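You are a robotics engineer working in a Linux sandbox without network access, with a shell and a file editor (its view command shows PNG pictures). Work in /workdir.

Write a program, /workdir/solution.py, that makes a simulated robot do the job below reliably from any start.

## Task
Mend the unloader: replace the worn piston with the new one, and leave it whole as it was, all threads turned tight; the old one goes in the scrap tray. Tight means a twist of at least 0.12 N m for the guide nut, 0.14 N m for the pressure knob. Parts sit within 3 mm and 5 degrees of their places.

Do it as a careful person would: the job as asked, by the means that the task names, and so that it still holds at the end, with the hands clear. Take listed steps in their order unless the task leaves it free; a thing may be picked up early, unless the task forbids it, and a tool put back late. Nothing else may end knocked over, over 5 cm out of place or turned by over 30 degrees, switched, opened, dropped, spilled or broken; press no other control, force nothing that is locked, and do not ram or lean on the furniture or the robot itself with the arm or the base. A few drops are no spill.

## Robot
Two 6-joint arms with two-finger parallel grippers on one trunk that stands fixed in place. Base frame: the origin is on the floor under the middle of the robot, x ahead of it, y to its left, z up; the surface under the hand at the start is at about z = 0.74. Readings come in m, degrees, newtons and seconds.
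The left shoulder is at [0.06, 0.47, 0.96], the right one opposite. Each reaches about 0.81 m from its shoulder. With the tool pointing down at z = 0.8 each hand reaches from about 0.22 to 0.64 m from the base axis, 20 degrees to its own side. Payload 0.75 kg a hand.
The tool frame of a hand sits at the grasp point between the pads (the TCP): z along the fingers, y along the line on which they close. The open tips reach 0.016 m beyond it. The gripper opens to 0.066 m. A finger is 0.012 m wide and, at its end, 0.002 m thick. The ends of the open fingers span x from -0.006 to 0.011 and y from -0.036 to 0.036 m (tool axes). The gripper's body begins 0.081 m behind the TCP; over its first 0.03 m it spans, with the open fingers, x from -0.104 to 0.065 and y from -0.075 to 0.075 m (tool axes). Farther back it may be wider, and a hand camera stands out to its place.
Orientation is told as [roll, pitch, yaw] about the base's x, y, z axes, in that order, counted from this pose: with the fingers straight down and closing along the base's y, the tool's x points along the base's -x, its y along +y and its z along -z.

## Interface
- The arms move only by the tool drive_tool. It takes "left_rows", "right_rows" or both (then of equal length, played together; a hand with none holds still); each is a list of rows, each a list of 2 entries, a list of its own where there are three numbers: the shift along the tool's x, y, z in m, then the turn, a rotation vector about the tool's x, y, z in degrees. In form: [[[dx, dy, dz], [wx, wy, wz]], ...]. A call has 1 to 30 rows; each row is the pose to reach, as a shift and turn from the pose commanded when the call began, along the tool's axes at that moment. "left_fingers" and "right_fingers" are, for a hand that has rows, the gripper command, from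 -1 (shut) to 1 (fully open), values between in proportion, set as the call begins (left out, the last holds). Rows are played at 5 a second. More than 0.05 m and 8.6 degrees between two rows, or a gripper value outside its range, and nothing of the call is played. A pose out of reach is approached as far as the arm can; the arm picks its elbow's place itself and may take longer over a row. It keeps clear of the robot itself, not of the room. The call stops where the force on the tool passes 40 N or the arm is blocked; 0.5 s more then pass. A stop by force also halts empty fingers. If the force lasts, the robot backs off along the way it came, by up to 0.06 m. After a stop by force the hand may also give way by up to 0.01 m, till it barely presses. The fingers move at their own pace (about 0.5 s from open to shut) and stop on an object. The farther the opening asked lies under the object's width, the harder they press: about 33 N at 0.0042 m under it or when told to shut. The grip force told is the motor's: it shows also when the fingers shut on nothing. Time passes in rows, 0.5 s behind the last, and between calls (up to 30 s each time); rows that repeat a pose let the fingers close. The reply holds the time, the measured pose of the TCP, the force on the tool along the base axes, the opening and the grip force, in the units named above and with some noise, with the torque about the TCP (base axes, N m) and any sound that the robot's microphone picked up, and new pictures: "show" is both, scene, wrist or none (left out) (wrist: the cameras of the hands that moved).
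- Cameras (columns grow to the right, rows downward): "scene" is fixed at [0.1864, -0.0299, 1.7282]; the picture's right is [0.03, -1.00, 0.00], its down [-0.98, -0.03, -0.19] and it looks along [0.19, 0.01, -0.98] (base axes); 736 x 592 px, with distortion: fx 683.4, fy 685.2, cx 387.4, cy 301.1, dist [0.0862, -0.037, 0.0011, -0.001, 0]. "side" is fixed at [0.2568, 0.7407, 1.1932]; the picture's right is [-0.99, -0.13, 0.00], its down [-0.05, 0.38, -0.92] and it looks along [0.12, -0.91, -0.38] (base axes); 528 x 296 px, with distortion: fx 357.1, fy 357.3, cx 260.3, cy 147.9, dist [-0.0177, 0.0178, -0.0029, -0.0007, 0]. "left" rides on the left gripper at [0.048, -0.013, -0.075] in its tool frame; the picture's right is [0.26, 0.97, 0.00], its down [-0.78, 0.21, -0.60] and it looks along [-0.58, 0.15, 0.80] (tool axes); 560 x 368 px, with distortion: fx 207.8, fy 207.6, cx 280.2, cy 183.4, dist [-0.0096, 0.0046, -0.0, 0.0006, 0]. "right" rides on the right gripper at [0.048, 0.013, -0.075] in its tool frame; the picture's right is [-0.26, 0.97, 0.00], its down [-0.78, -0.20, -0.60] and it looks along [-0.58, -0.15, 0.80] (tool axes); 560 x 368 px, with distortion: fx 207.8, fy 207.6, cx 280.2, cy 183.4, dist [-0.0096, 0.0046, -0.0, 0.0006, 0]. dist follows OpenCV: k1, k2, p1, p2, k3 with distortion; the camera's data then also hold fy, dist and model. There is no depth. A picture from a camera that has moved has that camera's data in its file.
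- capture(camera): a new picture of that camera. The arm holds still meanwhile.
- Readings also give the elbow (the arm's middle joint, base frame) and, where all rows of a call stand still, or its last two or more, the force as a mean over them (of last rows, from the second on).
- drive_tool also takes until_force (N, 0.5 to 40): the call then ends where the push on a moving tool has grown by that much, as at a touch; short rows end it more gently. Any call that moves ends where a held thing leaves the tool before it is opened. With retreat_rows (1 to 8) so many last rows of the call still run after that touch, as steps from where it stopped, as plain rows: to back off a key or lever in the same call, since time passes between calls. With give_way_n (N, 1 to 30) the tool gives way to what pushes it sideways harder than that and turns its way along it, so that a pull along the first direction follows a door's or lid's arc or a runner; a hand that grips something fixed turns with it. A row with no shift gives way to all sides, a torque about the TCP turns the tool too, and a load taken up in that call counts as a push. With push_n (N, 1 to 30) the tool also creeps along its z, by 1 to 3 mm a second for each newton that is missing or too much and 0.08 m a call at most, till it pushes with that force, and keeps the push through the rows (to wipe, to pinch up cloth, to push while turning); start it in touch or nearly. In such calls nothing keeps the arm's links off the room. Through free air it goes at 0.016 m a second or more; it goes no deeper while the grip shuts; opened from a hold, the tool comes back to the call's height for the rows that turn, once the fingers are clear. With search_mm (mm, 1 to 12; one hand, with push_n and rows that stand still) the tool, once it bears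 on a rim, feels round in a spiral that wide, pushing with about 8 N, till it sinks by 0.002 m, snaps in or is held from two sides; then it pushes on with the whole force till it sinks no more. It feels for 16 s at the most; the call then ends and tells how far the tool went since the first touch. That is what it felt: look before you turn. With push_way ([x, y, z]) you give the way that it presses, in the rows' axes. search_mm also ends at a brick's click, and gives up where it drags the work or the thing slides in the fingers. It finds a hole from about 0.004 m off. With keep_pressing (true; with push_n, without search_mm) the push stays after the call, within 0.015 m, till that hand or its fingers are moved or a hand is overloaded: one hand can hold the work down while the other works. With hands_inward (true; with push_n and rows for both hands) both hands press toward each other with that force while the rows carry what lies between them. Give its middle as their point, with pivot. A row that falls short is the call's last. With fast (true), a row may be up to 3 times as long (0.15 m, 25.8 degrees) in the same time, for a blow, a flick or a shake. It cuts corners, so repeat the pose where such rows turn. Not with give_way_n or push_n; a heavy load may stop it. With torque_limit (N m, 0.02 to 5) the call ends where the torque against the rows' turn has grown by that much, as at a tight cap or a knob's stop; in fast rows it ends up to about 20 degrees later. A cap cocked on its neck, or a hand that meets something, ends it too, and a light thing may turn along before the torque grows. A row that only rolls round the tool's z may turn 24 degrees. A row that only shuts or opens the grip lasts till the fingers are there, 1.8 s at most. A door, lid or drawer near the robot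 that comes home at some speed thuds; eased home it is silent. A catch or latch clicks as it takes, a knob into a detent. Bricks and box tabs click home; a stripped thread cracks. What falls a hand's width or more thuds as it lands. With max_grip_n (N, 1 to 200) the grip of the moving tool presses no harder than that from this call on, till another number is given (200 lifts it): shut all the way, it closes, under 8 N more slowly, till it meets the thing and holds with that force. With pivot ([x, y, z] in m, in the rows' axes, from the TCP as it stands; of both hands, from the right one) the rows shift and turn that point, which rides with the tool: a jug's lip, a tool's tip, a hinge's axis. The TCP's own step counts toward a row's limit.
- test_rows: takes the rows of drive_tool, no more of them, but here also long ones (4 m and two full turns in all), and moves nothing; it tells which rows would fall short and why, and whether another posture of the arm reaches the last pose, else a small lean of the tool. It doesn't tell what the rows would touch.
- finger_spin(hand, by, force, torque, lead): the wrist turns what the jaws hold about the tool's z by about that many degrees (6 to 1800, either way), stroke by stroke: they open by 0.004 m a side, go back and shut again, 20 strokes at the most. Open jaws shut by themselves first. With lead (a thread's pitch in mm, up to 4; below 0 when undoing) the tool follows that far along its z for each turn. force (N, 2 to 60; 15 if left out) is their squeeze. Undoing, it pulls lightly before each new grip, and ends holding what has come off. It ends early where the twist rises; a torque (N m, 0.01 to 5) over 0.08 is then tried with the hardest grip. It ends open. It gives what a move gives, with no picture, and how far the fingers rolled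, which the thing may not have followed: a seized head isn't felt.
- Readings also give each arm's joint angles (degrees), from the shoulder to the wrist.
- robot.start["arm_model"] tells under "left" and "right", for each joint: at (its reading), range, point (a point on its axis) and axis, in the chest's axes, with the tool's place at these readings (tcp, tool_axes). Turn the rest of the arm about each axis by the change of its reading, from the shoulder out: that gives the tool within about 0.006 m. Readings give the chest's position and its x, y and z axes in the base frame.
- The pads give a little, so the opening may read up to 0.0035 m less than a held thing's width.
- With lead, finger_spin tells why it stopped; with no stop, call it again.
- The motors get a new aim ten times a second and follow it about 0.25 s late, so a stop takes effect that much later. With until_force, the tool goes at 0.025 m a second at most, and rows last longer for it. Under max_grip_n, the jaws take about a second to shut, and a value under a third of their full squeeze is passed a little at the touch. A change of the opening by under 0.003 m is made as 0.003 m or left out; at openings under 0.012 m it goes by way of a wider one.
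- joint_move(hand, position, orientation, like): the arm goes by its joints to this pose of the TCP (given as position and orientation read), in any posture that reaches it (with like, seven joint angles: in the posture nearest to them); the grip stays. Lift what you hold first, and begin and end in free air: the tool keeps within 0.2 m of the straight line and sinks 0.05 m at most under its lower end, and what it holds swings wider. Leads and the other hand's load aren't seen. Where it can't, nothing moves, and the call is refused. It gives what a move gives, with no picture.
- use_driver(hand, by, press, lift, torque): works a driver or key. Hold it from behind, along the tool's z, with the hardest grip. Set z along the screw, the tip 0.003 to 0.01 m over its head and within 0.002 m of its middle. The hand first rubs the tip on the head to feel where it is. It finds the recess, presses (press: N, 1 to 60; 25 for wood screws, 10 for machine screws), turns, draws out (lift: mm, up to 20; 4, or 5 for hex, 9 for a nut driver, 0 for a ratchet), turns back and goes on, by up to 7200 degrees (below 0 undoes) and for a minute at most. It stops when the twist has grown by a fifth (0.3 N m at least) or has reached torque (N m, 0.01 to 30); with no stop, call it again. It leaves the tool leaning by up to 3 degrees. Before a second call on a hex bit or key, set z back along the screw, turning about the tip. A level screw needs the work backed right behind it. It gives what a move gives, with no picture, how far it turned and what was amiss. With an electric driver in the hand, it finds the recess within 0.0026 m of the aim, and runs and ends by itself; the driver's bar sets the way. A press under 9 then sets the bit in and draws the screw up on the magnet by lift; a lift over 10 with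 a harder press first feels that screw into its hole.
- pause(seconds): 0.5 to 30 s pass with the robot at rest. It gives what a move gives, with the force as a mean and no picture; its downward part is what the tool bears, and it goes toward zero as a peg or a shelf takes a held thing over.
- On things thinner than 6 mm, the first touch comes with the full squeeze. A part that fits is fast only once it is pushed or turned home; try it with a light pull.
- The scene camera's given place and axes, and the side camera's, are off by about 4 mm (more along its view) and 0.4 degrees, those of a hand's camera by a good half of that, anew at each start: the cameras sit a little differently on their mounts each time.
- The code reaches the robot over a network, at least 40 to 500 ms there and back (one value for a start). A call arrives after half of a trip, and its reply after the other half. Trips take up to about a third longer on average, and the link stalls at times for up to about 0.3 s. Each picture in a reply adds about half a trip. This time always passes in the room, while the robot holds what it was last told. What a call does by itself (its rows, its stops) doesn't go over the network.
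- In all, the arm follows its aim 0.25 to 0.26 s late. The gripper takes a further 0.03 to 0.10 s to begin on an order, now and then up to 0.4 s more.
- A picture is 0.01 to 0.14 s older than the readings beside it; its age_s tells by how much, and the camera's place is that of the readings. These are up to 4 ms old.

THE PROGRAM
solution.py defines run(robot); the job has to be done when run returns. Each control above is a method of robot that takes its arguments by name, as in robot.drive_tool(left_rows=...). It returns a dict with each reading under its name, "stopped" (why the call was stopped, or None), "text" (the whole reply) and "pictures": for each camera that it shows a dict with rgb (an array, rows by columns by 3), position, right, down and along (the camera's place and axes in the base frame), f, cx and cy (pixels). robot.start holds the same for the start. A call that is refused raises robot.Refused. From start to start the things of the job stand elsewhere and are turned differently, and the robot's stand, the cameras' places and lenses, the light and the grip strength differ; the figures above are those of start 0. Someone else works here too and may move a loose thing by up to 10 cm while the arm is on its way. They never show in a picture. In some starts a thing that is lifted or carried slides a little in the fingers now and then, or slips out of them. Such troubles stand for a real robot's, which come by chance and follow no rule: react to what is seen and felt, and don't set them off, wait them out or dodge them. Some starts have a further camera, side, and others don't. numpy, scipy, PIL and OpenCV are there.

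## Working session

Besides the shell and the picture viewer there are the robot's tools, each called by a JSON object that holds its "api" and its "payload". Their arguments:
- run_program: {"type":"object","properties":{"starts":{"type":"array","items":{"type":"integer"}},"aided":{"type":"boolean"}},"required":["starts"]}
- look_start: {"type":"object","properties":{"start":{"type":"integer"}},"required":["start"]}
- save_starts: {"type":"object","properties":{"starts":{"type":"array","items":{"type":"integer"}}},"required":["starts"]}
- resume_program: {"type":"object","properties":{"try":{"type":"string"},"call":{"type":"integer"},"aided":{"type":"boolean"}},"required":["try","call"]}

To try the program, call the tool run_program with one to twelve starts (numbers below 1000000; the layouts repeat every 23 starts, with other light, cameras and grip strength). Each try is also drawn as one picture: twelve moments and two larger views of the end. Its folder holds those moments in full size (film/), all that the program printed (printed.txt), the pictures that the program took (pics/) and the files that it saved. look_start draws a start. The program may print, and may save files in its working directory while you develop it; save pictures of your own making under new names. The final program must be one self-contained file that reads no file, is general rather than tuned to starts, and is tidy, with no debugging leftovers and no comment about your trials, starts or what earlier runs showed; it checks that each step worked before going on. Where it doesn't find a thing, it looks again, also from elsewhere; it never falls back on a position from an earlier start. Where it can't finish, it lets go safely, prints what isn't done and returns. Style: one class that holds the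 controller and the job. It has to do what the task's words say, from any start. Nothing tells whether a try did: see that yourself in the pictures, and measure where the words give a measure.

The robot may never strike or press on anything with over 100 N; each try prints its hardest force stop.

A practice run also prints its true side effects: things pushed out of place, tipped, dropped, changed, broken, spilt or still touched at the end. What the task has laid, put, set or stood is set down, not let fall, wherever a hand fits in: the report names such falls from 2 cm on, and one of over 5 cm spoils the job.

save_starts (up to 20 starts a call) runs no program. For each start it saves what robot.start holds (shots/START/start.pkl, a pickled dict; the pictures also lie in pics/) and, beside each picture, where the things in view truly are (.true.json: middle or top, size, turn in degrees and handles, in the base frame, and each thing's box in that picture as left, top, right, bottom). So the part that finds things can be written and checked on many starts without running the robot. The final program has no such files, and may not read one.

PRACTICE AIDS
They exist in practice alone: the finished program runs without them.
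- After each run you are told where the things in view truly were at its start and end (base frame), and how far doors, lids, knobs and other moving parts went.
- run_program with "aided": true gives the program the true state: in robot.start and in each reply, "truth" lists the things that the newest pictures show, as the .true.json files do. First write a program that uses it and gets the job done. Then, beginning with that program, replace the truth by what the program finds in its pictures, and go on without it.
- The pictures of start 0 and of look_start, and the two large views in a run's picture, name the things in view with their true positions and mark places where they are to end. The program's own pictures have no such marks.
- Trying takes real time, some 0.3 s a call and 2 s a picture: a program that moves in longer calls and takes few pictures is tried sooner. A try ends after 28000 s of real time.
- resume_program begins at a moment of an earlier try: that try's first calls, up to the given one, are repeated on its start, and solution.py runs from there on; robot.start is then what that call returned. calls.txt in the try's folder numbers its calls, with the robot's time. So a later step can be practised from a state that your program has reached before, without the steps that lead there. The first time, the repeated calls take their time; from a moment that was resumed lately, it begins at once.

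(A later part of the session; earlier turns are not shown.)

```bash
cd /workdir && wc -l main.py && sed -n 1,420p main.py
```

```text
1593 main.py
"""Mends the unloader: strips it, scraps the worn piston, fits the new one and builds it up again."""
from functools import lru_cache
from itertools import product
from types import SimpleNamespace as Record

import cv2
import numpy as np
from scipy.ndimage import gaussian_filter1d, map_coordinates
from scipy.spatial import ConvexHull
from scipy.spatial.transform import Rotation

inv, norm = np.linalg.inv, np.linalg.norm
MM, DEG = 0.001, np.pi / 180
HANDS = ("left", "right")
TABLE = 0.74
UP = np.array([0.0, 0.0, 1.0])
DOWN = np.diag([-1.0, 1.0, -1.0])


# ---------------------------------------------------------------- poses (4 x 4 matrices)

def spin(vector):
    return cv2.Rodrigues(np.asarray(vector, float))[0]


def frame(place=(0, 0, 0), axes=np.eye(3)):
    pose = np.eye(4)
    pose[:3, :3], pose[:3, 3] = axes, place
    return pose


def nudge(x):
    return frame(x[:3], spin(x[3:6]))


def upright(place, yaw=0.0):
    return frame(place, spin(UP * yaw))


def pointing(place, yaw, lean=0.0):
    """A tool pose with the fingers down, their tips leaning towards the heading yaw."""
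    return frame(place, spin(UP * yaw) @ spin([0, -lean, 0]) @ DOWN)


def heading(pose):
    return np.arctan2(-pose[0, 1], pose[1, 1])


def carry(pose, points):
    return np.asarray(points) @ pose[:3, :3].T + pose[:3, 3]


def gap(goal, pose):
    """The shift and the turn, along the base's axes, that lead from pose to goal."""
    turn = Rotation.from_matrix(goal[:3, :3] @ pose[:3, :3].T).as_rotvec()
    return np.r_[goal[:3, 3] - pose[:3, 3], turn]


def shifted(pose, step):
    return frame(pose[:3, 3] + step[:3], pose[:3, :3] if len(step) == 3 else spin(step[3:]) @ pose[:3, :3])


def at_height(pose, z):
    return shifted(pose, UP * (z - pose[2, 3]))


def squared(axes):
    u, _, v = np.linalg.svd(np.array(axes, float).T)
    return u @ v


def wrapped(angle, period=2 * np.pi):
    return (angle + period / 2) % period - period / 2


def line(start, goal, pace):
    """Poses from start to goal, a row each, with a half step at either end."""
    way = gap(goal, start)
    count = max(norm(way[:3]) / pace, norm(way[3:]) / (7 * DEG))
    if count <= 1:
        return [goal]
    count = int(np.ceil(count))
    return [shifted(start, way * part / count) for part in np.r_[0.5, np.ones(count - 1), 0.5].cumsum()]


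# ---------------------------------------------------------------- shapes (lists of convex solids, sizes in mm)

def solid(corners, tone, edged=True):
    """A convex body. Its tone names the picture channel in which its outline is sought."""
    corners = np.asarray(corners, float)
    hull = ConvexHull(corners)
    planes, face = np.unique(np.round(hull.equations, 7) + 0.0, axis=0, return_inverse=True)
    edges = [(tri[k - 1], tri[k - 2], face[i], face[near[k]])
             for i, (tri, near) in enumerate(zip(hull.simplices, hull.neighbors))
             for k in range(3) if near[k] > i and face[i] != face[near[k]]]
    return Record(corners=corners, planes=planes, edges=np.array(edges), tone=tone, edged=edged)


def block(xs, ys, zs, tone, edged=True):
    return solid([[x * MM, y * MM, z * MM] for x in xs for y in ys for z in zs], tone, edged)


def lathe(profile, tone, edged=True, sides=24, pose=np.eye(4)):
    a = np.arange(sides) * 2 * np.pi / sides
    rings = [np.c_[r * np.cos(a), r * np.sin(a), np.full(sides, z)] for r, z in profile]
    return solid(carry(pose, np.concatenate(rings) * MM), tone, edged)


def placed(solids, pose, edged=True):
    out = []
    for s in solids:
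        normals = s.planes[:, :3] @ pose[:3, :3].T
        planes = np.c_[normals, s.planes[:, 3] - normals @ pose[:3, 3]]
        out.append(Record(corners=carry(pose, s.corners), planes=planes, edges=s.edges, tone=s.tone,
                          edged=s.edged and edged))
    return out


def finger_solids(opening, tone, margin, back, front=16.3):
    """The two fingers in the tool frame, from back behind the TCP to front beyond it."""
    out = []
    for side in (1, -1):
        rings = []
        for z in (front + margin, -back):
            t = (16.3 - z) / 36.3
            xs = (8.7 + 7.3 * t + margin, -1.1 - 12.7 * t - margin)
            ys = (3.4 * t - margin, 1.8 + 15.7 * t + margin)
            rings += [[x * MM, side * (opening / 2 + y * MM) - 0.5 * MM, z * MM] for x in xs for y in ys]
        out.append(solid(rings, tone, margin == 0))
    return out


@lru_cache
def hand_points(opening):
    """Points on the underside of the fingers, their rail and the brackets before and behind it (tool frame)."""
    fingers = [[x, side * (opening / 2 / MM + y), 16 - t] for t in range(0, 73, 8) for side in (1, -1)
               for x in np.linspace(-1 - 0.38 * t, 9 + 0.28 * t, 5) for y in np.linspace(0, 2 + 0.35 * t, 3)]
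    rail = [[x, y, -73] for x in (-22, -7, 7, 22) for y in range(-75, 76, 15)]
    brackets = [[x, y, z] for x, z in ((65, -80), (57, -69), (42, -76), (-104, -100), (-88, -95), (-72, -100),
                                       (-56, -105), (-40, -105)) for y in range(-28, 29, 14)]
    return np.array(fingers + rail + brackets) * MM


PORTS = frame((0, 0, 26 * MM), spin([np.pi / 2, 0, 0]))
VALVE = [block((-52, 52), (-65, 65), (0, 8), "dark"),
         block((19.5, 32.8), (-29.8, 29.8), (8, 33.7), "blue"),
         block((-32.8, -19.5), (-29.8, 29.8), (8, 33.7), "blue"),
         block((-19.4, 19.4), (-22.2, 22.2), (8, 39.3), "brass"),
         lathe([(12.4, -33.3), (12.4, 33.3)], "brass", True, 6, PORTS),
         lathe([(7.5, -47.4), (7.5, 47.4)], "brass", True, 16, PORTS),
         lathe([(20, 30), (20, 51)], "brass", False),
         lathe([(15, 50), (15, 66)], "brass", False),
         block((-39, 39), (-8, 8), (13, 29), "light", False)]
VALVE += [lathe([(7.2, 8), (7.2, 13.9)], "light", True, 12, frame((x * MM, y * MM, 0)))
          for x in (-40.8, 40.8) for y in (-53.8, 53.8)]
TRAY = [block((-60, 60), (-75, 75), (0, 4), "brass")]
TRAY += [block(xs, (-75, 75), (0, 26), "brass") for xs in ((-60, -56), (56, 60))]
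TRAY += [block((-60, 60), ys, (0, 26), "brass") for ys in ((-75, -71), (71, 75))]
TRAY_FLOOR = 4 * MM
KNOB = [lathe([(19.9, 0), (19.9, 26)], "red", sides=32),
        lathe([(20.6, 26), (20.6, 61.7), (16.3, 66)], "red", sides=32)]
SPRING = [lathe([(9.2, 2.1), (10.2, 3.6), (10.2, 29.1), (9.2, 30.6)], "blue")]
NUT = [lathe([(8.5, 0), (8.5, 4)], "brass"),
       lathe([(13.8, 4), (13.8, 15.5), (12, 17)], "brass", True, 6, upright((0, 0, 0), 30 * DEG)),
       lathe([(5.2, -0.1), (5.2, 0.1)], "tip"), lathe([(5.2, 16.9), (5.2, 17.1)], "tip")]
NEW_PISTON = [lathe([(8.2, 0), (8.2, 17.4)], "steel", False), lathe([(8.7, 3.8), (8.7, 14.2)], "green"),
              lathe([(8.4, 17.5), (5, 20.5)], "light"), lathe([(5, 20.5), (5, 62.8), (4, 64)], "steel")]
# On its side, the new piston shows by its two seals and by the glint along its stem.
GLINTING_PISTON = [NEW_PISTON[0], lathe([(8.8, 4), (8.8, 6.2)], "green"), lathe([(8.8, 11.8), (8.8, 14)], "green"),
                   lathe([(1.9, 20.5), (1.9, 63)], "light")]
WORN_PISTON = [lathe([(8.5, 0), (8.5, 17.5), (5, 20.5)], "rust"), lathe([(5, 20.5), (5, 62.8), (4, 64)], "rust")]


def make_part(name, shape, tone, width, pad, seat, loose=None, run=0, squeeze=200, flats=False, crisp=0.55,
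              droop=0.0, lying=None):
    """width: opening when held; pad: height of the grip over the foot; seat, loose: height of the foot over
    the table when fitted, and when lying on its thread; run: degrees of thread; crisp: the share of its outline
    that has to show before it is believed to have slid in the fingers; droop, lying: its slope and its looks
    when it lies on its side."""
    corners = np.concatenate([s.corners for s in shape])
    return Record(name=name, shape=shape, tone=tone, width=width * MM, pad=pad * MM, seat=seat * MM,
                  loose=(loose or seat) * MM, run=run * DEG, squeeze=squeeze, flats=flats, crisp=crisp,
                  droop=droop * DEG, lying=lying or shape, corners=corners, height=corners[:, 2].max(),
                  radius=norm(corners[:, :2], axis=1).max(), place="valve", pose=None, turned=run * DEG, missed=0)


def looks(part, pose):
    return part.shape if on_end(pose) else part.lying


def girth(part, level):
    """The width of the part where fingers meet it at that level over its foot."""
    met = [s.corners for s in part.shape if s.corners[:, 2].min() - 5 * MM < level < s.corners[:, 2].max() + 5 * MM]
    return 2 * norm(np.concatenate(met)[:, :2], axis=1).max()


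def on_end(pose):
    return abs(pose[2, 2]) > 0.7


def standing(pose):
    return pose[2, 2] > 0.7


def middle(part, pose):
    return carry(pose, UP * part.height / 2)


def rise(part, axes):
    """How high the middle of the part is when it rests."""
    return part.height / 2 if on_end(axes) else part.radius - part.droop * part.height / 3


def resting(part, axes, spot):
    """The part at rest on spot, on an end or on its side, whichever is nearest to axes."""
    axis = axes[:, 2] * (UP if on_end(axes) else 1 - UP)
    axis = axis / norm(axis) - UP * (0 if on_end(axes) else part.droop)
    return frame(spot + UP * rise(part, axes) - axis * part.height / 2, spin(np.cross(axes[:, 2], axis)) @ axes)


def attitudes(part, spot):
    """The ways in which the part may rest on spot, in groups: standing, lying, and upside down."""
    def turned(yaws, tilt, roll=0):
        return [resting(part, spin(UP * yaw * DEG) @ spin([0, tilt * DEG, 0]) @ spin(UP * roll * DEG), spot)
                for yaw in yaws]

    yaws = (0, 20, 40) if part.flats else (0,)
    groups = [turned(yaws, 0), turned(range(0, 360, 15), 90, 30)]
    return groups + [turned(yaws, 180)] * bool(part.run)


# ---------------------------------------------------------------- pictures

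EDGE_BIAS = {"dark": -0.45, "blue": -0.5, "brass": -0.1, "red": 0.1, "light": -1.05}


def make_view(picture):
    """A picture with its camera, balanced to the grey of the table and split into tones."""
    rgb = picture["rgb"].astype(np.float32)
    light = rgb.mean(2)
    plain = (light > 50) & (light < 240) & (np.ptp(rgb, axis=2) < 0.3 * light)
    if not plain.any():
        plain = light > 0
    colour = rgb / np.median(rgb[plain] / light[plain][:, None], 0) / np.median(light[plain])
    r, g, b = np.moveaxis(colour, 2, 0)
    grey = colour.mean(2)
    tones = {"dark": -grey, "tip": -grey, "light": grey, "steel": grey, "blue": 2 * (b - r), "brass": 1.5 * (g - b),
             "red": 1.5 * (r - 2 * g + b).clip(0), "green": 4 * np.minimum(g - r, g - b).clip(0) / (grey + 0.3),
             "rust": 1.5 * (r - g) / (grey + 0.2) - 0.5 * grey}
    lens = np.array([[picture["f"], 0, picture["cx"]], [0, picture.get("fy", picture["f"]), picture["cy"]], [0, 0, 1]])
    pose = frame(picture["position"], squared([picture["right"], picture["down"], picture["along"]]))
    return Record(pose=pose, lens=lens, dist=np.array(picture.get("dist", [0] * 5), float), rgb=picture["rgb"],
                  colour=colour, tones=tones, cover=[])


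def project(view, points):
    """Pixels of points that are given in the camera's frame."""
    x, y = (points[:, :2] / np.maximum(points[:, 2:], 1e-4)).T
    k1, k2, p1, p2, k3 = view.dist
    q = x * x + y * y
    held = np.minimum(q, (np.hypot(*view.rgb.shape[:2]) * 0.6 / view.lens[0, 0]) ** 2)
    s = 1 + held * (k1 + held * (k2 + held * k3))
    bent = np.c_[x * s + 2 * p1 * x * y + p2 * (q + 2 * x * x), y * s + p1 * (q + 2 * y * y) + 2 * p2 * x * y]
    return bent * np.diag(view.lens)[:2] + view.lens[:2, 2]


def rays(view, pixels):
    flat = cv2.undistortPoints(np.asarray(pixels, float).reshape(-1, 1, 2), view.lens, view.dist)[:, 0]
    return np.c_[flat, np.ones(len(flat))]


def sighted(view, points, z):
    """Where the lines of sight through points meet the level z."""
    eye = view.pose[:3, 3]
    return eye + (points - eye) * ((z - eye[2]) / np.minimum(points[..., 2:] - eye[2], -1e-3))


def first_hit(solids, ways):
    nearest, which = np.full(len(ways), np.inf), np.full(len(ways), -1)
    for i, s in enumerate(solids):
        slope = ways @ s.planes[:, :3].T
        slope[np.abs(slope) < 1e-12] = 1e-12
        reach = -s.planes[:, 3] / slope
        enter, leave = np.where(slope < 0, reach, 0).max(1), np.where(slope > 0, reach, np.inf).min(1)
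        hit = (enter < leave) & (enter < nearest)
        nearest[hit], which[hit] = enter[hit], i
    return which


def outline(view, solids, spacing=2.0):
    """Points on the visible outlines of solids (camera frame), with their pixels and outward normals."""
    parts = [np.zeros((0, 8))]
    for i, s in enumerate(solids):
        if not s.edged or s.corners[:, 2].min() < 0.005:
            continue
        front = s.planes[:, 3] > 0
        rim = s.edges[front[s.edges[:, 2]] != front[s.edges[:, 3]]]
        a, b = s.corners[rim[:, 0]], s.corners[rim[:, 1]]
        length = norm(project(view, a) - project(view, b), axis=1).clip(1e-6, 900)
        reach = np.cumsum(length)
        stops = np.arange(spacing / 2, length.sum(), spacing)
        k = np.searchsorted(reach, stops).clip(0, len(reach) - 1)
        points = b[k] + (a[k] - b[k]) * ((reach[k] - stops) / length[k])[:, None]
        pixels = project(view, points)
        normal = (project(view, points + 1e-3 * (b[k] - a[k])) - pixels)[:, ::-1] * [1, -1]
        normal /= norm(normal, axis=1)[:, None] + 1e-15
        normal *= np.sign(np.sum(normal * (pixels - project(view, s.corners.mean(0)[None])), 1))[:, None]
        parts.append(np.c_[np.full(len(k), i), points, pixels, normal])
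    found = np.concatenate(parts)
    found = found[((found[:, 4:6] > 3) & (found[:, 4:6] < np.array(view.rgb.shape[1::-1]) - 4)).all(1)]
    tones = np.array([s.tone for s in solids] + ["table"])
    own = tones[found[:, 0].astype(int)]
    if len(found):
        inside, outside = (first_hit(solids, rays(view, found[:, 4:6] + d * found[:, 6:8])) for d in (-1.5, 2.0))
        clear = ((inside == found[:, 0]) & (tones[outside] != own) & (tones[outside] != "finger")
                 & ((own != "dark") | (outside < 0)))
        found, own = found[clear], own[clear]
    return Record(points=found[:, 1:4], pixels=found[:, 4:6], normals=found[:, 6:8], tones=own)


def seek_edges(view, rim, reach):
    """For each outline point: how far along its normal the picture's edge lies, and how sure that is."""
    steps = np.arange(-reach - 2, reach + 2.01, 0.5)
    track = rim.pixels[:, None] + steps[None, :, None] * rim.normals[:, None]
    profile = np.zeros(track.shape[:2])
    for tone in set(rim.tones):
        own = rim.tones == tone
        profile[own] = map_coordinates(view.tones[tone], [track[own][..., 1], track[own][..., 0]], order=1,
                                       mode="nearest")
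    fall = -2 * gaussian_filter1d(profile, 1.4, axis=1, order=1, mode="nearest")
    fall = np.where((rim.tones == "steel")[:, None], np.abs(fall), fall)
    inner = fall[:, 4:-4]
    peak = (inner >= fall[:, 3:-5]) & (inner >= fall[:, 5:-3])
    worth = (np.minimum(inner, 0.08) + 0.2 * inner) * np.exp(-0.5 * (steps[4:-4] / reach) ** 2)
    k = np.where(peak, worth, -1).argmax(1) + 4
    row = np.arange(len(k))
    a, b, c = fall[row, k - 1], fall[row, k], fall[row, k + 1]
    offset = steps[k] + np.clip(0.25 * (a - c) / np.minimum(a - 2 * b + c, -1e-9), -0.5, 0.5)
    bias = np.array([EDGE_BIAS.get(tone, 0.0) for tone in rim.tones])
    return offset - bias, peak[row, k - 4] * np.clip((b - 0.015) / 0.05, 0, 1)


def fit(view, shape, pose, spread, reaches=(6, 4, 2.5, 2), start=np.zeros(6)):
    """Nudges pose, by about spread at the most, till the outline of shape lies on the picture's edges."""
    prior, x = np.diag(1 / np.square(spread)), np.array(start, float)
    before = inv(view.pose) @ pose
    for reach in reaches:
        rim = outline(view, placed(shape, before @ nudge(x)) + view.cover)
        if len(rim.points) < 5:
            return Record(pose=pose, x=x, count=0, share=0.0, information=prior)
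        offset, trust = seek_edges(view, rim, reach)
        points = carry(inv(before @ nudge(x)), rim.points)

        def misses(x):
            return np.sum((project(view, carry(before @ nudge(x), points)) - rim.pixels) * rim.normals, 1) - offset

        for _ in range(4):
            miss = misses(x)
            slope = np.stack([(misses(x + 1e-6 * e) - miss) / 1e-6 for e in np.eye(6)], 1)
            weight = trust / (1 + (3 * miss / reach) ** 2) ** 2
            information = slope.T @ (slope * weight[:, None]) + prior
            x = x - np.linalg.solve(information, slope.T @ (weight * miss) + prior @ x)
    good = (np.abs(misses(x)) < 1) & (trust > 0.3)
    return Record(pose=pose @ nudge(x), x=x, count=int(good.sum()), share=good.mean(), information=information,
                  points=points, good=good)


def best_guesses(view, shape, poses, motions, count):
    """The most promising of the poses that the motions (camera frame) make of the given ones."""
    height, width = view.rgb.shape[:2]
    slopes, scores = {}, np.zeros((len(poses), len(motions)))
    for score, pose in zip(scores, poses):
        rim = outline(view, placed(shape, inv(view.pose) @ pose) + view.cover, 3.0)
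        for tone in set(rim.tones):
            if tone not in slopes:
                slopes[tone] = np.gradient(cv2.GaussianBlur(view.tones[tone], (0, 0), 1.8))
            own, (down, across) = rim.tones == tone, slopes[tone]
            points = np.einsum("kij,nj->kni", motions[:, :3, :3], rim.points[own]) + motions[:, None, :3, 3]
            u, v = project(view, points.reshape(-1, 3)).round().astype(int).T.reshape(2, len(motions), -1)
            x, y = u.clip(0, width - 1), v.clip(0, height - 1)
            fall = -(across[y, x] * rim.normals[own, 0] + down[y, x] * rim.normals[own, 1])
            fall /= np.hypot(across[y, x], down[y, x]) + 0.02
            score += (fall * (fall if tone == "steel" else np.abs(fall)) * (x == u) * (y == v)).sum(1)
    where = project(view, motions[:, :3, :3] @ carry(inv(view.pose), poses[0][:3, 3]) + motions[:, :3, 3])
    best = []
    for _ in range(count):
        i, k = np.unravel_index(scores.argmax(), scores.shape)
        best.append(view.pose @ motions[k] @ inv(view.pose) @ poses[i])
        scores[i, norm(where - where[k], axis=1) < 5] = -np.inf
    return best


def matches(view, shape, poses, span):
    """Fits of shape, which rests about as at one of poses, within span of there, and then round the best of them."""
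    slack = 1e-5 if on_end(poses[0]) else 0.09
    spread = [0.01, 0.01, slack * 0.03, slack, slack, 0.2 if len(poses) > 1 else 1e-5]
    fits = []
    for reach in (span, 0.012):
        grid = np.linspace(-reach, reach, 25)
        slides = np.array([frame(view.pose[:3, :3].T @ [a, b, 0]) for a in grid for b in grid])
        if fits:
            poses = [shifted(poses[0], gap(max(fits, key=merit).pose, poses[0]) * [1, 1, 0, 0, 0, 1])]
        for guess in best_guesses(view, shape, poses, slides, 3):
            level = upright(guess[:3, 3])
            found = fit(view, placed(shape, inv(level) @ guess), level, spread)
            found.pose = found.pose @ inv(level) @ guess
            fits.append(found)
    return fits


def fit_fingers(view, opening):
    """Fits the open fingers in a view whose pose is given in the tool frame."""
    shape = finger_solids(opening, "tip", 0, 14) + finger_solids(opening, "finger", 0.5, 30, -13)
    grid = np.arange(-9, 9.1, 0.75) * MM
    slides = np.array([frame((a, b, 0)) for a in grid for b in grid])
    fits = [fit(view, shape, np.eye(4), [2.5 * MM] * 3 + [1e-5] * 3, start=gap(guess, np.eye(4)))
            for z in range(-8, 9, 4) for guess in best_guesses(view, shape, [frame(UP * z * MM)], slides, 1)]
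    return fit(view, shape, np.eye(4), ERROR_SPREAD[6:12], (2.5, 2), max(fits, key=lambda found: found.share).x)
```

```bash
cd /workdir && sed -n 420,820p main.py
```

```text
def merit(found):
    return found.count * found.share


def tinted(view, part, pose):
    """Whether the part's colour shows at pose."""
    own = placed([s for s in looks(part, pose) if s.tone == part.tone], inv(view.pose) @ pose)
    points = np.concatenate([s.corners + k * (s.corners.mean(0) - s.corners) for s in own for k in (0.1, 0.3)])
    pixels = project(view, points[first_hit(own + view.cover, points) < len(own)])
    values = map_coordinates(view.tones[part.tone], pixels.T[::-1], order=1)
    return (values > 0.08).sum() > 0.1 * len(points)


def recognise(view, part, groups, span, expected=False):
    """The part's pose, if it shows within span of one of the poses in groups. Where the part is expected, less
    of it has to show, and it takes more to believe that it rests in another way than before."""
    def worth(found):
        return merit(found) * (1.6 if expected and found.pose[:3, 2] @ part.pose[:3, 2] > 0.8 else 1)

    fits = [found for poses in groups for found in matches(view, looks(part, poses[0]), poses, span)
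            if found.share > (0.38 if expected else 0.57) and found.count > 20 and tinted(view, part, found.pose)]
    return max(fits, key=worth).pose if fits else None


# ---------------------------------------------------------------- maps of the table

CELL, CORNER, CELLS = 2 * MM, np.array([0.1, -0.6]), (350, 600)
GRID = np.dstack([np.indices(CELLS).transpose(1, 2, 0) * CELL + CORNER, np.full(CELLS, TABLE)])


def cells(points):
    return np.round((np.asarray(points)[..., :2] - CORNER) / CELL).astype(np.int32)


def read_map(chart, points):
    row, column = np.moveaxis(cells(points).clip(0, np.array(CELLS) - 1), -1, 0)
    return chart[row, column]


def disc(radius):
    size = 2 * round(radius / CELL) + 1
    return cv2.getStructuringElement(cv2.MORPH_ELLIPSE, (size, size))


def grown(mask, radius):
    return cv2.dilate(mask.astype(np.uint8), disc(radius)) > 0


def depth(mask):
    """How far each cell lies inside of mask."""
    return cv2.distanceTransform(mask.astype(np.uint8), cv2.DIST_L2, 5) * CELL


def distances(point):
    return norm(GRID[..., :2] - point[:2], axis=2)


def overhead(view, image, height=0.0):
    """image as a map of what lies at that height over the table."""
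    pixels = project(view, carry(inv(view.pose), (GRID + UP * height).reshape(-1, 3)))
    return cv2.remap(image, pixels.reshape(*CELLS, 2).astype(np.float32), None, cv2.INTER_LINEAR)


def relief(solids):
    heights = np.zeros(CELLS, np.float32)
    for s in sorted(solids, key=lambda s: s.corners[:, 2].max()):
        cv2.fillConvexPoly(heights, cv2.convexHull(cells(s.corners)[:, ::-1].copy()), s.corners[:, 2].max() - TABLE)
    return heights


def hidden(view, solids):
    """The cells that solids hide from view."""
    mask = np.zeros(CELLS, np.uint8)
    for s in solids:
        cv2.fillConvexPoly(mask, cv2.convexHull(cells(sighted(view, s.corners, TABLE))[:, ::-1].copy()), 1)
    return mask > 0


def regions(mask, least=0.0):
    """The connected parts of mask that cover at least that area, largest first."""
    count, labels, stats, _ = cv2.connectedComponentsWithStats(mask.astype(np.uint8), connectivity=4)
    areas = stats[:, cv2.CC_STAT_AREA] * CELL ** 2
    return [labels == k for k in sorted(range(1, count), key=lambda k: -areas[k]) if areas[k] >= least]


def edge_map(view):
    colour = np.log(overhead(view, cv2.GaussianBlur(view.colour, (0, 0), 0.8)) + 0.15)
    return cv2.morphologyEx(colour, cv2.MORPH_GRADIENT, disc(CELL)).max(2) > 0.1


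def glare_map(view):
    return overhead(view, view.rgb.min(2)) > 245


def in_sight(view, solids):
    """The cells that a hand's camera shows from near enough, past its fingers and the solids."""
    points = carry(inv(view.pose), GRID.reshape(-1, 3))
    free = ((first_hit(view.cover, points) < 0) & (points[:, 2] > 0) & (norm(points, axis=1) < 0.65)).reshape(CELLS)
    free &= overhead(view, np.ones(view.rgb.shape[:2], np.float32)) > 0.99
    return ~grown(~free | hidden(view, solids), 8 * MM)


def bare_table(edges, valve):
    """The plain surface that surrounds the valve."""
    edges = cv2.morphologyEx(edges.astype(np.uint8), cv2.MORPH_CLOSE, disc(2 * CELL)) > 0
    around = np.abs(distances(valve[:3, 3]) - 0.11) < 0.03
    return max(regions(~edges, 0.003) or [~edges], key=lambda region: (region & around).sum())


def find_valve(view):
    """Tries the whole unloader on each red patch; the leaflet's drawings of it don't fit."""
    shape = VALVE + placed(KNOB, frame(UP * 52 * MM))
    fits = []
    for patch in regions(overhead(view, view.tones["red"], 0.1) > 0.5, 6e-4)[:6]:
        fits += matches(view, shape, [upright(GRID[patch].mean(0), yaw * DEG) for yaw in range(-90, 90, 6)], 0.018)
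    found = max(fits, key=merit, default=None)
    return found.pose if found and found.share > 0.55 and found.count > 80 else None


def find_tray(view):
    yellow = overhead(view, view.tones["brass"], 0.018) > 0.45
    filled = ~regions(~yellow)[0]
    for patch in regions(grown(depth(filled) > 20 * MM, 20 * MM), 0.006):
        centre, size, angle = cv2.minAreaRect(GRID[patch][:, :2].astype(np.float32) / MM)
        if norm(np.sort(size) - [120, 150]) < 25:
            return upright([*np.multiply(centre, MM), TABLE], (angle + 90 * (size[0] > size[1])) * DEG)
    return None


def blurred(chart, radius):
    return cv2.GaussianBlur(chart.astype(np.float32), (0, 0), radius / CELL)


def peaks(chart, least, count=3, apart=0.035):
    spots = []
    while len(spots) < count and chart.max() > least:
        spots.append(GRID.reshape(-1, 3)[chart.argmax()])
        chart = np.where(distances(spots[-1]) < apart, least, chart)
    return spots


def piston_spots(view, strange):
    """Where the new piston may stand, best first: bright at both ends, unexplained, with little else around."""
    def bright(level):
        chart = cv2.morphologyEx(overhead(view, view.tones["light"], level), cv2.MORPH_TOPHAT, disc(26 * MM))
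        return chart * read_map(strange, sighted(view, GRID + UP * level, TABLE))

    body = bright(20 * MM)
    chart = np.sqrt(blurred(body, 4.3 * MM) * blurred(bright(64 * MM), 2.5 * MM)) - 1.5 * blurred(body, 16 * MM)
    return peaks(chart * read_map(blurred(~strange, 25 * MM) ** 3, sighted(view, GRID + UP * 20 * MM, TABLE)), 0.002)


def fresh_spots(view, first, part, known):
    """Spots in the part's colour that have appeared since the view first, and are none of the known solids."""
    changed = cv2.GaussianBlur(np.abs(view.colour - first.colour).max(2), (0, 0), 1) > 0.12
    chart = overhead(view, view.tones[part.tone].clip(0, 0.5) * changed, part.radius)
    chart *= read_map(~grown(hidden(view, known), 4 * MM), sighted(view, GRID + UP * part.radius, TABLE))
    return peaks(blurred(chart, 5 * MM) * np.exp(-distances(part.pose[:3, 3]) / 0.3), 0.02)


def lone_spots(marks, bare, near):
    """The middles of small groups of marks that have bare table all round them, those next to near first."""
    groups = [group for group in regions(grown(marks, 4 * MM), 3e-4) if group.sum() * CELL ** 2 < 0.008]
    spots = [GRID[group].mean(0) for group in groups if bare[grown(group, 15 * MM) & ~group].mean() > 0.6]
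    return sorted(spots, key=lambda spot: norm(spot - near))[:6]


# ---------------------------------------------------------------- an arm and its errors

JOINTS = [0, 1, 3, 4, 5, 6]
# Spread of the errors: six joint zeros, the camera's mount, the arm's base, and the sag of three joints.
ERROR_SPREAD = np.r_[[0.8 * DEG] * 3, [2.5 * DEG] * 3, [2.5 * MM] * 3, [0.25 * DEG] * 3,
                     [10 * MM] * 2, 3 * MM, [0.3 * DEG] * 2, 1 * DEG, [0.4 * DEG] * 3]


def make_arm(start, hand):
    """The arm's model. Its last joint counts about the tool's z, in whichever way it is read."""
    model = start["arm_model"][hand]
    chest = frame(start["chest position"], squared(start["chest axes"]))
    signs = np.r_[np.ones(5), np.sign(np.dot(model["axis"][6], model["tool_axes"][2]))]
    axes = np.array(model["axis"])[JOINTS] @ chest[:3, :3].T * signs[:, None]
    return Record(signs=signs, zero=np.radians(model["at"])[JOINTS] * signs,
                  limits=np.sort(np.radians(model["range"])[JOINTS] * signs[:, None]),
                  points=carry(chest, model["point"])[JOINTS], axes=axes / norm(axes, axis=1)[:, None],
                  tool=chest @ frame(model["tcp"], squared(model["tool_axes"])), error=np.zeros(len(ERROR_SPREAD)),
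                  aim=None, doubt=1.0, mount=None, fingers=None, sightings=[], ranges={})


def chain(arm, angles):
    """The tool's pose as the motors tell it, and its Jacobian."""
    pose, points, axes = np.eye(4), [], []
    for point, axis, turn in zip(arm.points, arm.axes, angles - arm.zero):
        points.append(carry(pose, point))
        axes.append(pose[:3, :3] @ axis)
        rotation = spin(axis * turn)
        pose = pose @ frame(point - rotation @ point, rotation)
    pose = pose @ arm.tool
    axes = np.array(axes)
    return pose, np.r_[np.cross(axes, pose[:3, 3] - points).T, axes.T]


def true_chain(arm, angles, error=None):
    """The same with the arm's errors taken in."""
    error = arm.error if error is None else error
    lever = chain(arm, angles)[1][2]
    bent = angles + error[:6]
    bent[[1, 2, 4]] += error[18:21] * lever[[1, 2, 4]] / [0.55, 0.3, 0.2]
    pose, slope = chain(arm, bent)
    base = frame(arm.points[1]) @ nudge(error[12:18]) @ frame(-arm.points[1])
    return base @ pose, slope


def solve(arm, goal, angles, kinematics=true_chain):
    """The joint angles near the given ones that reach goal, and whether they do. The elbow stays bent."""
    low, high = arm.limits[:, 0] + np.array([3, 3, 12, 3, 3, 3]) * DEG, arm.limits[:, 1] - 3 * DEG
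    for _ in range(30):
        pose, slope = kinematics(arm, angles)
        miss = gap(goal, pose)
        if np.abs(miss).max() < 2e-6:
            break
        step = np.linalg.solve(slope.T @ slope + 1e-6 * np.eye(6), slope.T @ miss)
        angles = np.clip(angles + step / max(1, np.abs(step).max() / 0.3), low, high)
    return angles, np.abs(miss).max() < 1e-4


def reaches(arm, goal):
    """Whether the arm gets there without being stretched out or having its wrist in line."""
    wrist = carry(goal @ inv(arm.tool), arm.points[4])
    if norm(wrist - arm.points[1]) > norm(arm.points[2] - arm.points[1]) + norm(arm.points[4] - arm.points[2]):
        return False
    angles, reached = solve(arm, goal, arm.zero)
    return reached and angles[2] > 28 * DEG and angles[4] > 20 * DEG


def bearing(arm, point):
    way = point[:2] - arm.points[1][:2]
    return np.arctan2(way[1], way[0])


def friction_band(arm, angles):
    """How far each joint's aim may lie below and above the joint before it follows."""
    lever = abs(chain(arm, angles)[1][2, 1])
    return np.array([[-0.15, -0.15 - 1.7 * lever, -0.35, -0.2, -0.2, -0.2],
                     [0.15, 0.1 + 0.9 * lever, 0.35, 0.2, 0.2, 0.2]]) * DEG


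def even_steps(arm, start, goal):
    """Joint angles that lead from start to goal in steps that a row can take."""
    way = gap(chain(arm, goal)[0], chain(arm, start)[0])
    if norm(way[:3]) < 0.048 and norm(way[3:]) < 8.4 * DEG:
        return [goal]
    return even_steps(arm, start, (start + goal) / 2) + even_steps(arm, (start + goal) / 2, goal)


def camera_pose(arm, angles, error=None):
    error = arm.error if error is None else error
    return true_chain(arm, angles, error)[0] @ nudge(error[6:12]) @ arm.mount


def whitener(found, shift, turn):
    return inv(np.linalg.cholesky(inv(found.information) + np.diag(np.square([shift] * 3 + [turn] * 3))))


def recalibrate(arm, valve):
    """Fits the arm's errors to what its camera has seen of the fingers and of the valve."""
    def misses(error):
        out = [error / ERROR_SPREAD, arm.fingers.weight @ (error[6:12] - arm.fingers.error)]
        for angles, seen, weight in arm.sightings:
            miss = weight @ gap(inv(seen) @ inv(camera_pose(arm, angles, error)) @ valve, np.eye(4))
            out.append(miss / (1 + miss @ miss / 30) ** 0.25)
        return np.concatenate(out)

    for _ in range(4):
        miss = misses(arm.error)
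        slope = np.stack([(misses(arm.error + 1e-3 * e) - miss) / 1e-3 for e in np.diag(ERROR_SPREAD)], 1)
        arm.error = arm.error - ERROR_SPREAD * np.linalg.lstsq(slope, miss, rcond=None)[0]


# ---------------------------------------------------------------- the job

PAD = 8 * MM            # the pads grip this far beyond the TCP
SPARE = 17 * MM         # the fingers open this much wider than a part
HOVER = TABLE + 0.142   # the TCP is this high when a part clears the valve
TRUNK = 0.24            # the wrist keeps this far ahead of the robot's middle
WRIST = 165 * DEG       # a stroke runs between minus and plus this wrist angle
TIGHT = 0.31            # twist to be read on a thread: twice what is asked, as the reading includes friction
# From easy to tight: the share of their mapped height that unknown things are given, the gap kept beside things
# and over them, and how much wider than a part the fingers open.
LEEWAYS = [Record(share=share, beside=beside * MM, over=over * MM, spare=spare * MM)
           for share, beside, over, spare in ((1, 4, 9, 15), (1, 4, 2, 15), (0.3, 2, 2, 9), (0.2, 0, 0, 5))]
LEANS = np.array([0, 10, 20, 30]) * DEG
CANTS = np.array([0, 15, -15, 30, -30]) * DEG
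TURNS = np.array([0, 20, -20, 40, -40, 60, -60, 80, -80, 100, -100]) * DEG
FORTH, BACK = 48 * DEG, -42 * DEG   # leaning from one of these to the other tips a part by a quarter turn
# Views of the valve, and of the table round it: turn from the arm's bearing, distance back, height, lean.
VANTAGES = [(0, 60, 180, 0), (45, 50, 160, 5), (-45, 50, 160, 5), (0, 80, 125, 10), (0, 0, 150, 0),
            (70, 60, 150, 10), (-70, 60, 150, 10), (0, 60, 140, 20), (20, 20, 145, 0)]
OVERVIEWS = [(-30, 180, 270, 0), (30, 160, 270, -20)]
PROBES = [np.zeros(3)] + [spin(UP * turn * DEG) @ [radius * MM, 0, 0]
                          for radius, first in ((2, 0), (3.6, 30)) for turn in first + np.r_[0, 180, 60, 240, 120, 300]]


def grasp_pose(part, yaw, lean=0.0, cant=0.0, level=None):
    """The tool's pose for taking the part at that level over its foot. It may be canted about the part's axis."""
    point = carry(part.pose, UP * (level or part.pad))
    return shifted(pointing(point, yaw, lean), np.r_[0, 0, 0, part.pose[:3, 2] * cant]) @ frame(-UP * PAD)


def headings(part, arm):
    """Sets of headings for the tool at which the fingers meet the part's sides, the better set first."""
    axis, ahead = part.pose[:3, 2], bearing(arm, part.pose[:3, 3])
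    if not on_end(part.pose):
        return [np.arctan2(axis[1], axis[0]) + np.array([0, np.pi])]
    flats = ahead + wrapped(heading(part.pose) - ahead, 60 * DEG) + np.array([0, 60, -60]) * DEG
    return [flats] * part.flats + [ahead + TURNS]


def keeping_ways(part, arm):
    """Grasps that carry the part as it rests, the better ones first. The last take a lying part by its ends."""
    sides, lying = headings(part, arm), not on_end(part.pose)
    levels = np.array([0.6, 0.15, 0.85] if lying else [part.pad / part.height, 0.85]) * part.height
    for level, cant, yaws, lean in product(levels, CANTS if lying else [0], sides, LEANS):
        yield Record(level=level, girth=girth(part, level), cant=cant, yaws=yaws, lean=lean, later=lean)
    for lean in LEANS if lying and part.height < 0.05 else []:
        yield Record(level=part.height / 2, girth=part.height, cant=0, yaws=sides[0] + np.pi / 2, lean=lean, later=lean)


def tipping_ways(part, arm):
    """Grasps that tip the part by a quarter turn towards standing."""
    yaws, level = headings(part, arm)[0], 0.6 * part.height
    for end, lean, later in () if standing(part.pose) else ((0, BACK, FORTH), (1, FORTH, BACK)):
        yield Record(level=level, girth=girth(part, level), cant=0, yaws=yaws if on_end(part.pose) else [yaws[end]],
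                     lean=lean, later=later)


def off_table(tool, opening):
    return shifted(tool, UP * max(0, TABLE - MM - carry(tool, hand_points(opening))[:, 2].min()))


def gripped(tool, pose):
    """How a part at pose sits in the tool's frame once the fingers have squared and centred it."""
    hold = inv(tool) @ pose
    if abs(hold[1, 2]) > 0.7:
        return hold
    across, axis = np.array([0, 1, 0]), hold[:3, 2] * [1, 0, 1]
    return frame(hold[:3, 3] * [1, 0, 1], squared([np.cross(across, axis), across, axis]))


def fit_held(view, part, pose):
    """Fits a held part as at pose, or else slid down in the fingers, or else also swung about the pads."""
    shape, pads = looks(part, pose), view.tool @ frame(UP * PAD)
    found = fit(view, shape, pose, [0.7 * MM, 0.5 * MM, 2 * MM, 0.3 * DEG, 0.7 * DEG, 1e-5])
    nudges = np.array([frame(view.pose[:3, :3].T @ view.tool[:3, 0] * x * MM) for x in range(-4, 5)])
    for swings, play, gain in (([0], 0.7, 1.4), (range(-18, 19, 6), 4, 1.8)):
        if found.share > 0.85:
            break
        poses = [shifted(pads @ frame(axes=spin([0, swing * DEG, 0])) @ inv(pads) @ pose, -UP * slide)
                 for slide in np.arange(0, part.height - part.pad + PAD, 3 * MM) for swing in swings]
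        fits = [fit(view, shape, guess, [2 * MM, 0.5 * MM, 3 * MM, 0.3 * DEG, play * DEG, 1e-5])
                for guess in best_guesses(view, shape, poses, nudges, 3)]
        better = [one for one in fits if one.share > part.crisp and merit(one) > gain * merit(found) + 3]
        found = max(better, key=merit, default=found)
    return found


def room(pose, points, heights):
    """The least height of points, which ride on pose, over what is under them."""
    points = carry(pose, points)
    return (points[:, 2] - TABLE - read_map(heights, points)).min()


class Mender:
    """The controller and the job. A LookupError is a trouble to recover from, a RuntimeError ends the job."""

    def __init__(self, robot):
        self.robot, self.now = robot, robot.start
        self.knob = make_part("pressure knob", KNOB, "red", width=39.5, pad=15, seat=52, loose=58, run=1450)
        self.spring = make_part("spring", SPRING, "blue", width=20, pad=13, seat=79, squeeze=15)
        self.nut = make_part("guide nut", NUT, "brass", width=23.3, pad=15, seat=62, loose=65, run=1080, flats=True)
        piston = dict(width=8.7, pad=38, seat=40, droop=4.5)
        self.worn = make_part("worn piston", WORN_PISTON, "rust", crisp=0.8, **piston)
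        self.new = make_part("new piston", NEW_PISTON, "green", lying=GLINTING_PISTON, **piston)
        self.new.place = "lost"
        self.parts = [self.knob, self.spring, self.nut, self.worn, self.new]
        self.arms = {hand: make_arm(robot.start, hand) for hand in HANDS}
        self.hand = self.worker = self.valve = self.tray = None
        self.held = self.taken = self.hold = self.grip = None
        self.dangle, self.failed = 0.0, []
        self.first = self.scene = self.overviews = self.marks = self.bare = self.strange = None
        self.ground, self.shunned = np.zeros((2, *CELLS), np.float32)

    # ------------------------------------------------------------ the steps

    def mend(self):
        steps = [("find the things", self.prepare)]
        for part in (self.knob, self.spring, self.nut):
            steps.append((f"take off the {part.name}", lambda part=part: self.take_off(part)))
        steps.append(("scrap the worn piston", lambda: self.bring(self.worn, "tray")))
        for part in (self.new, self.nut, self.spring, self.knob):
            steps.append((f"fit the {part.name}", lambda part=part: self.fit_part(part)))
```

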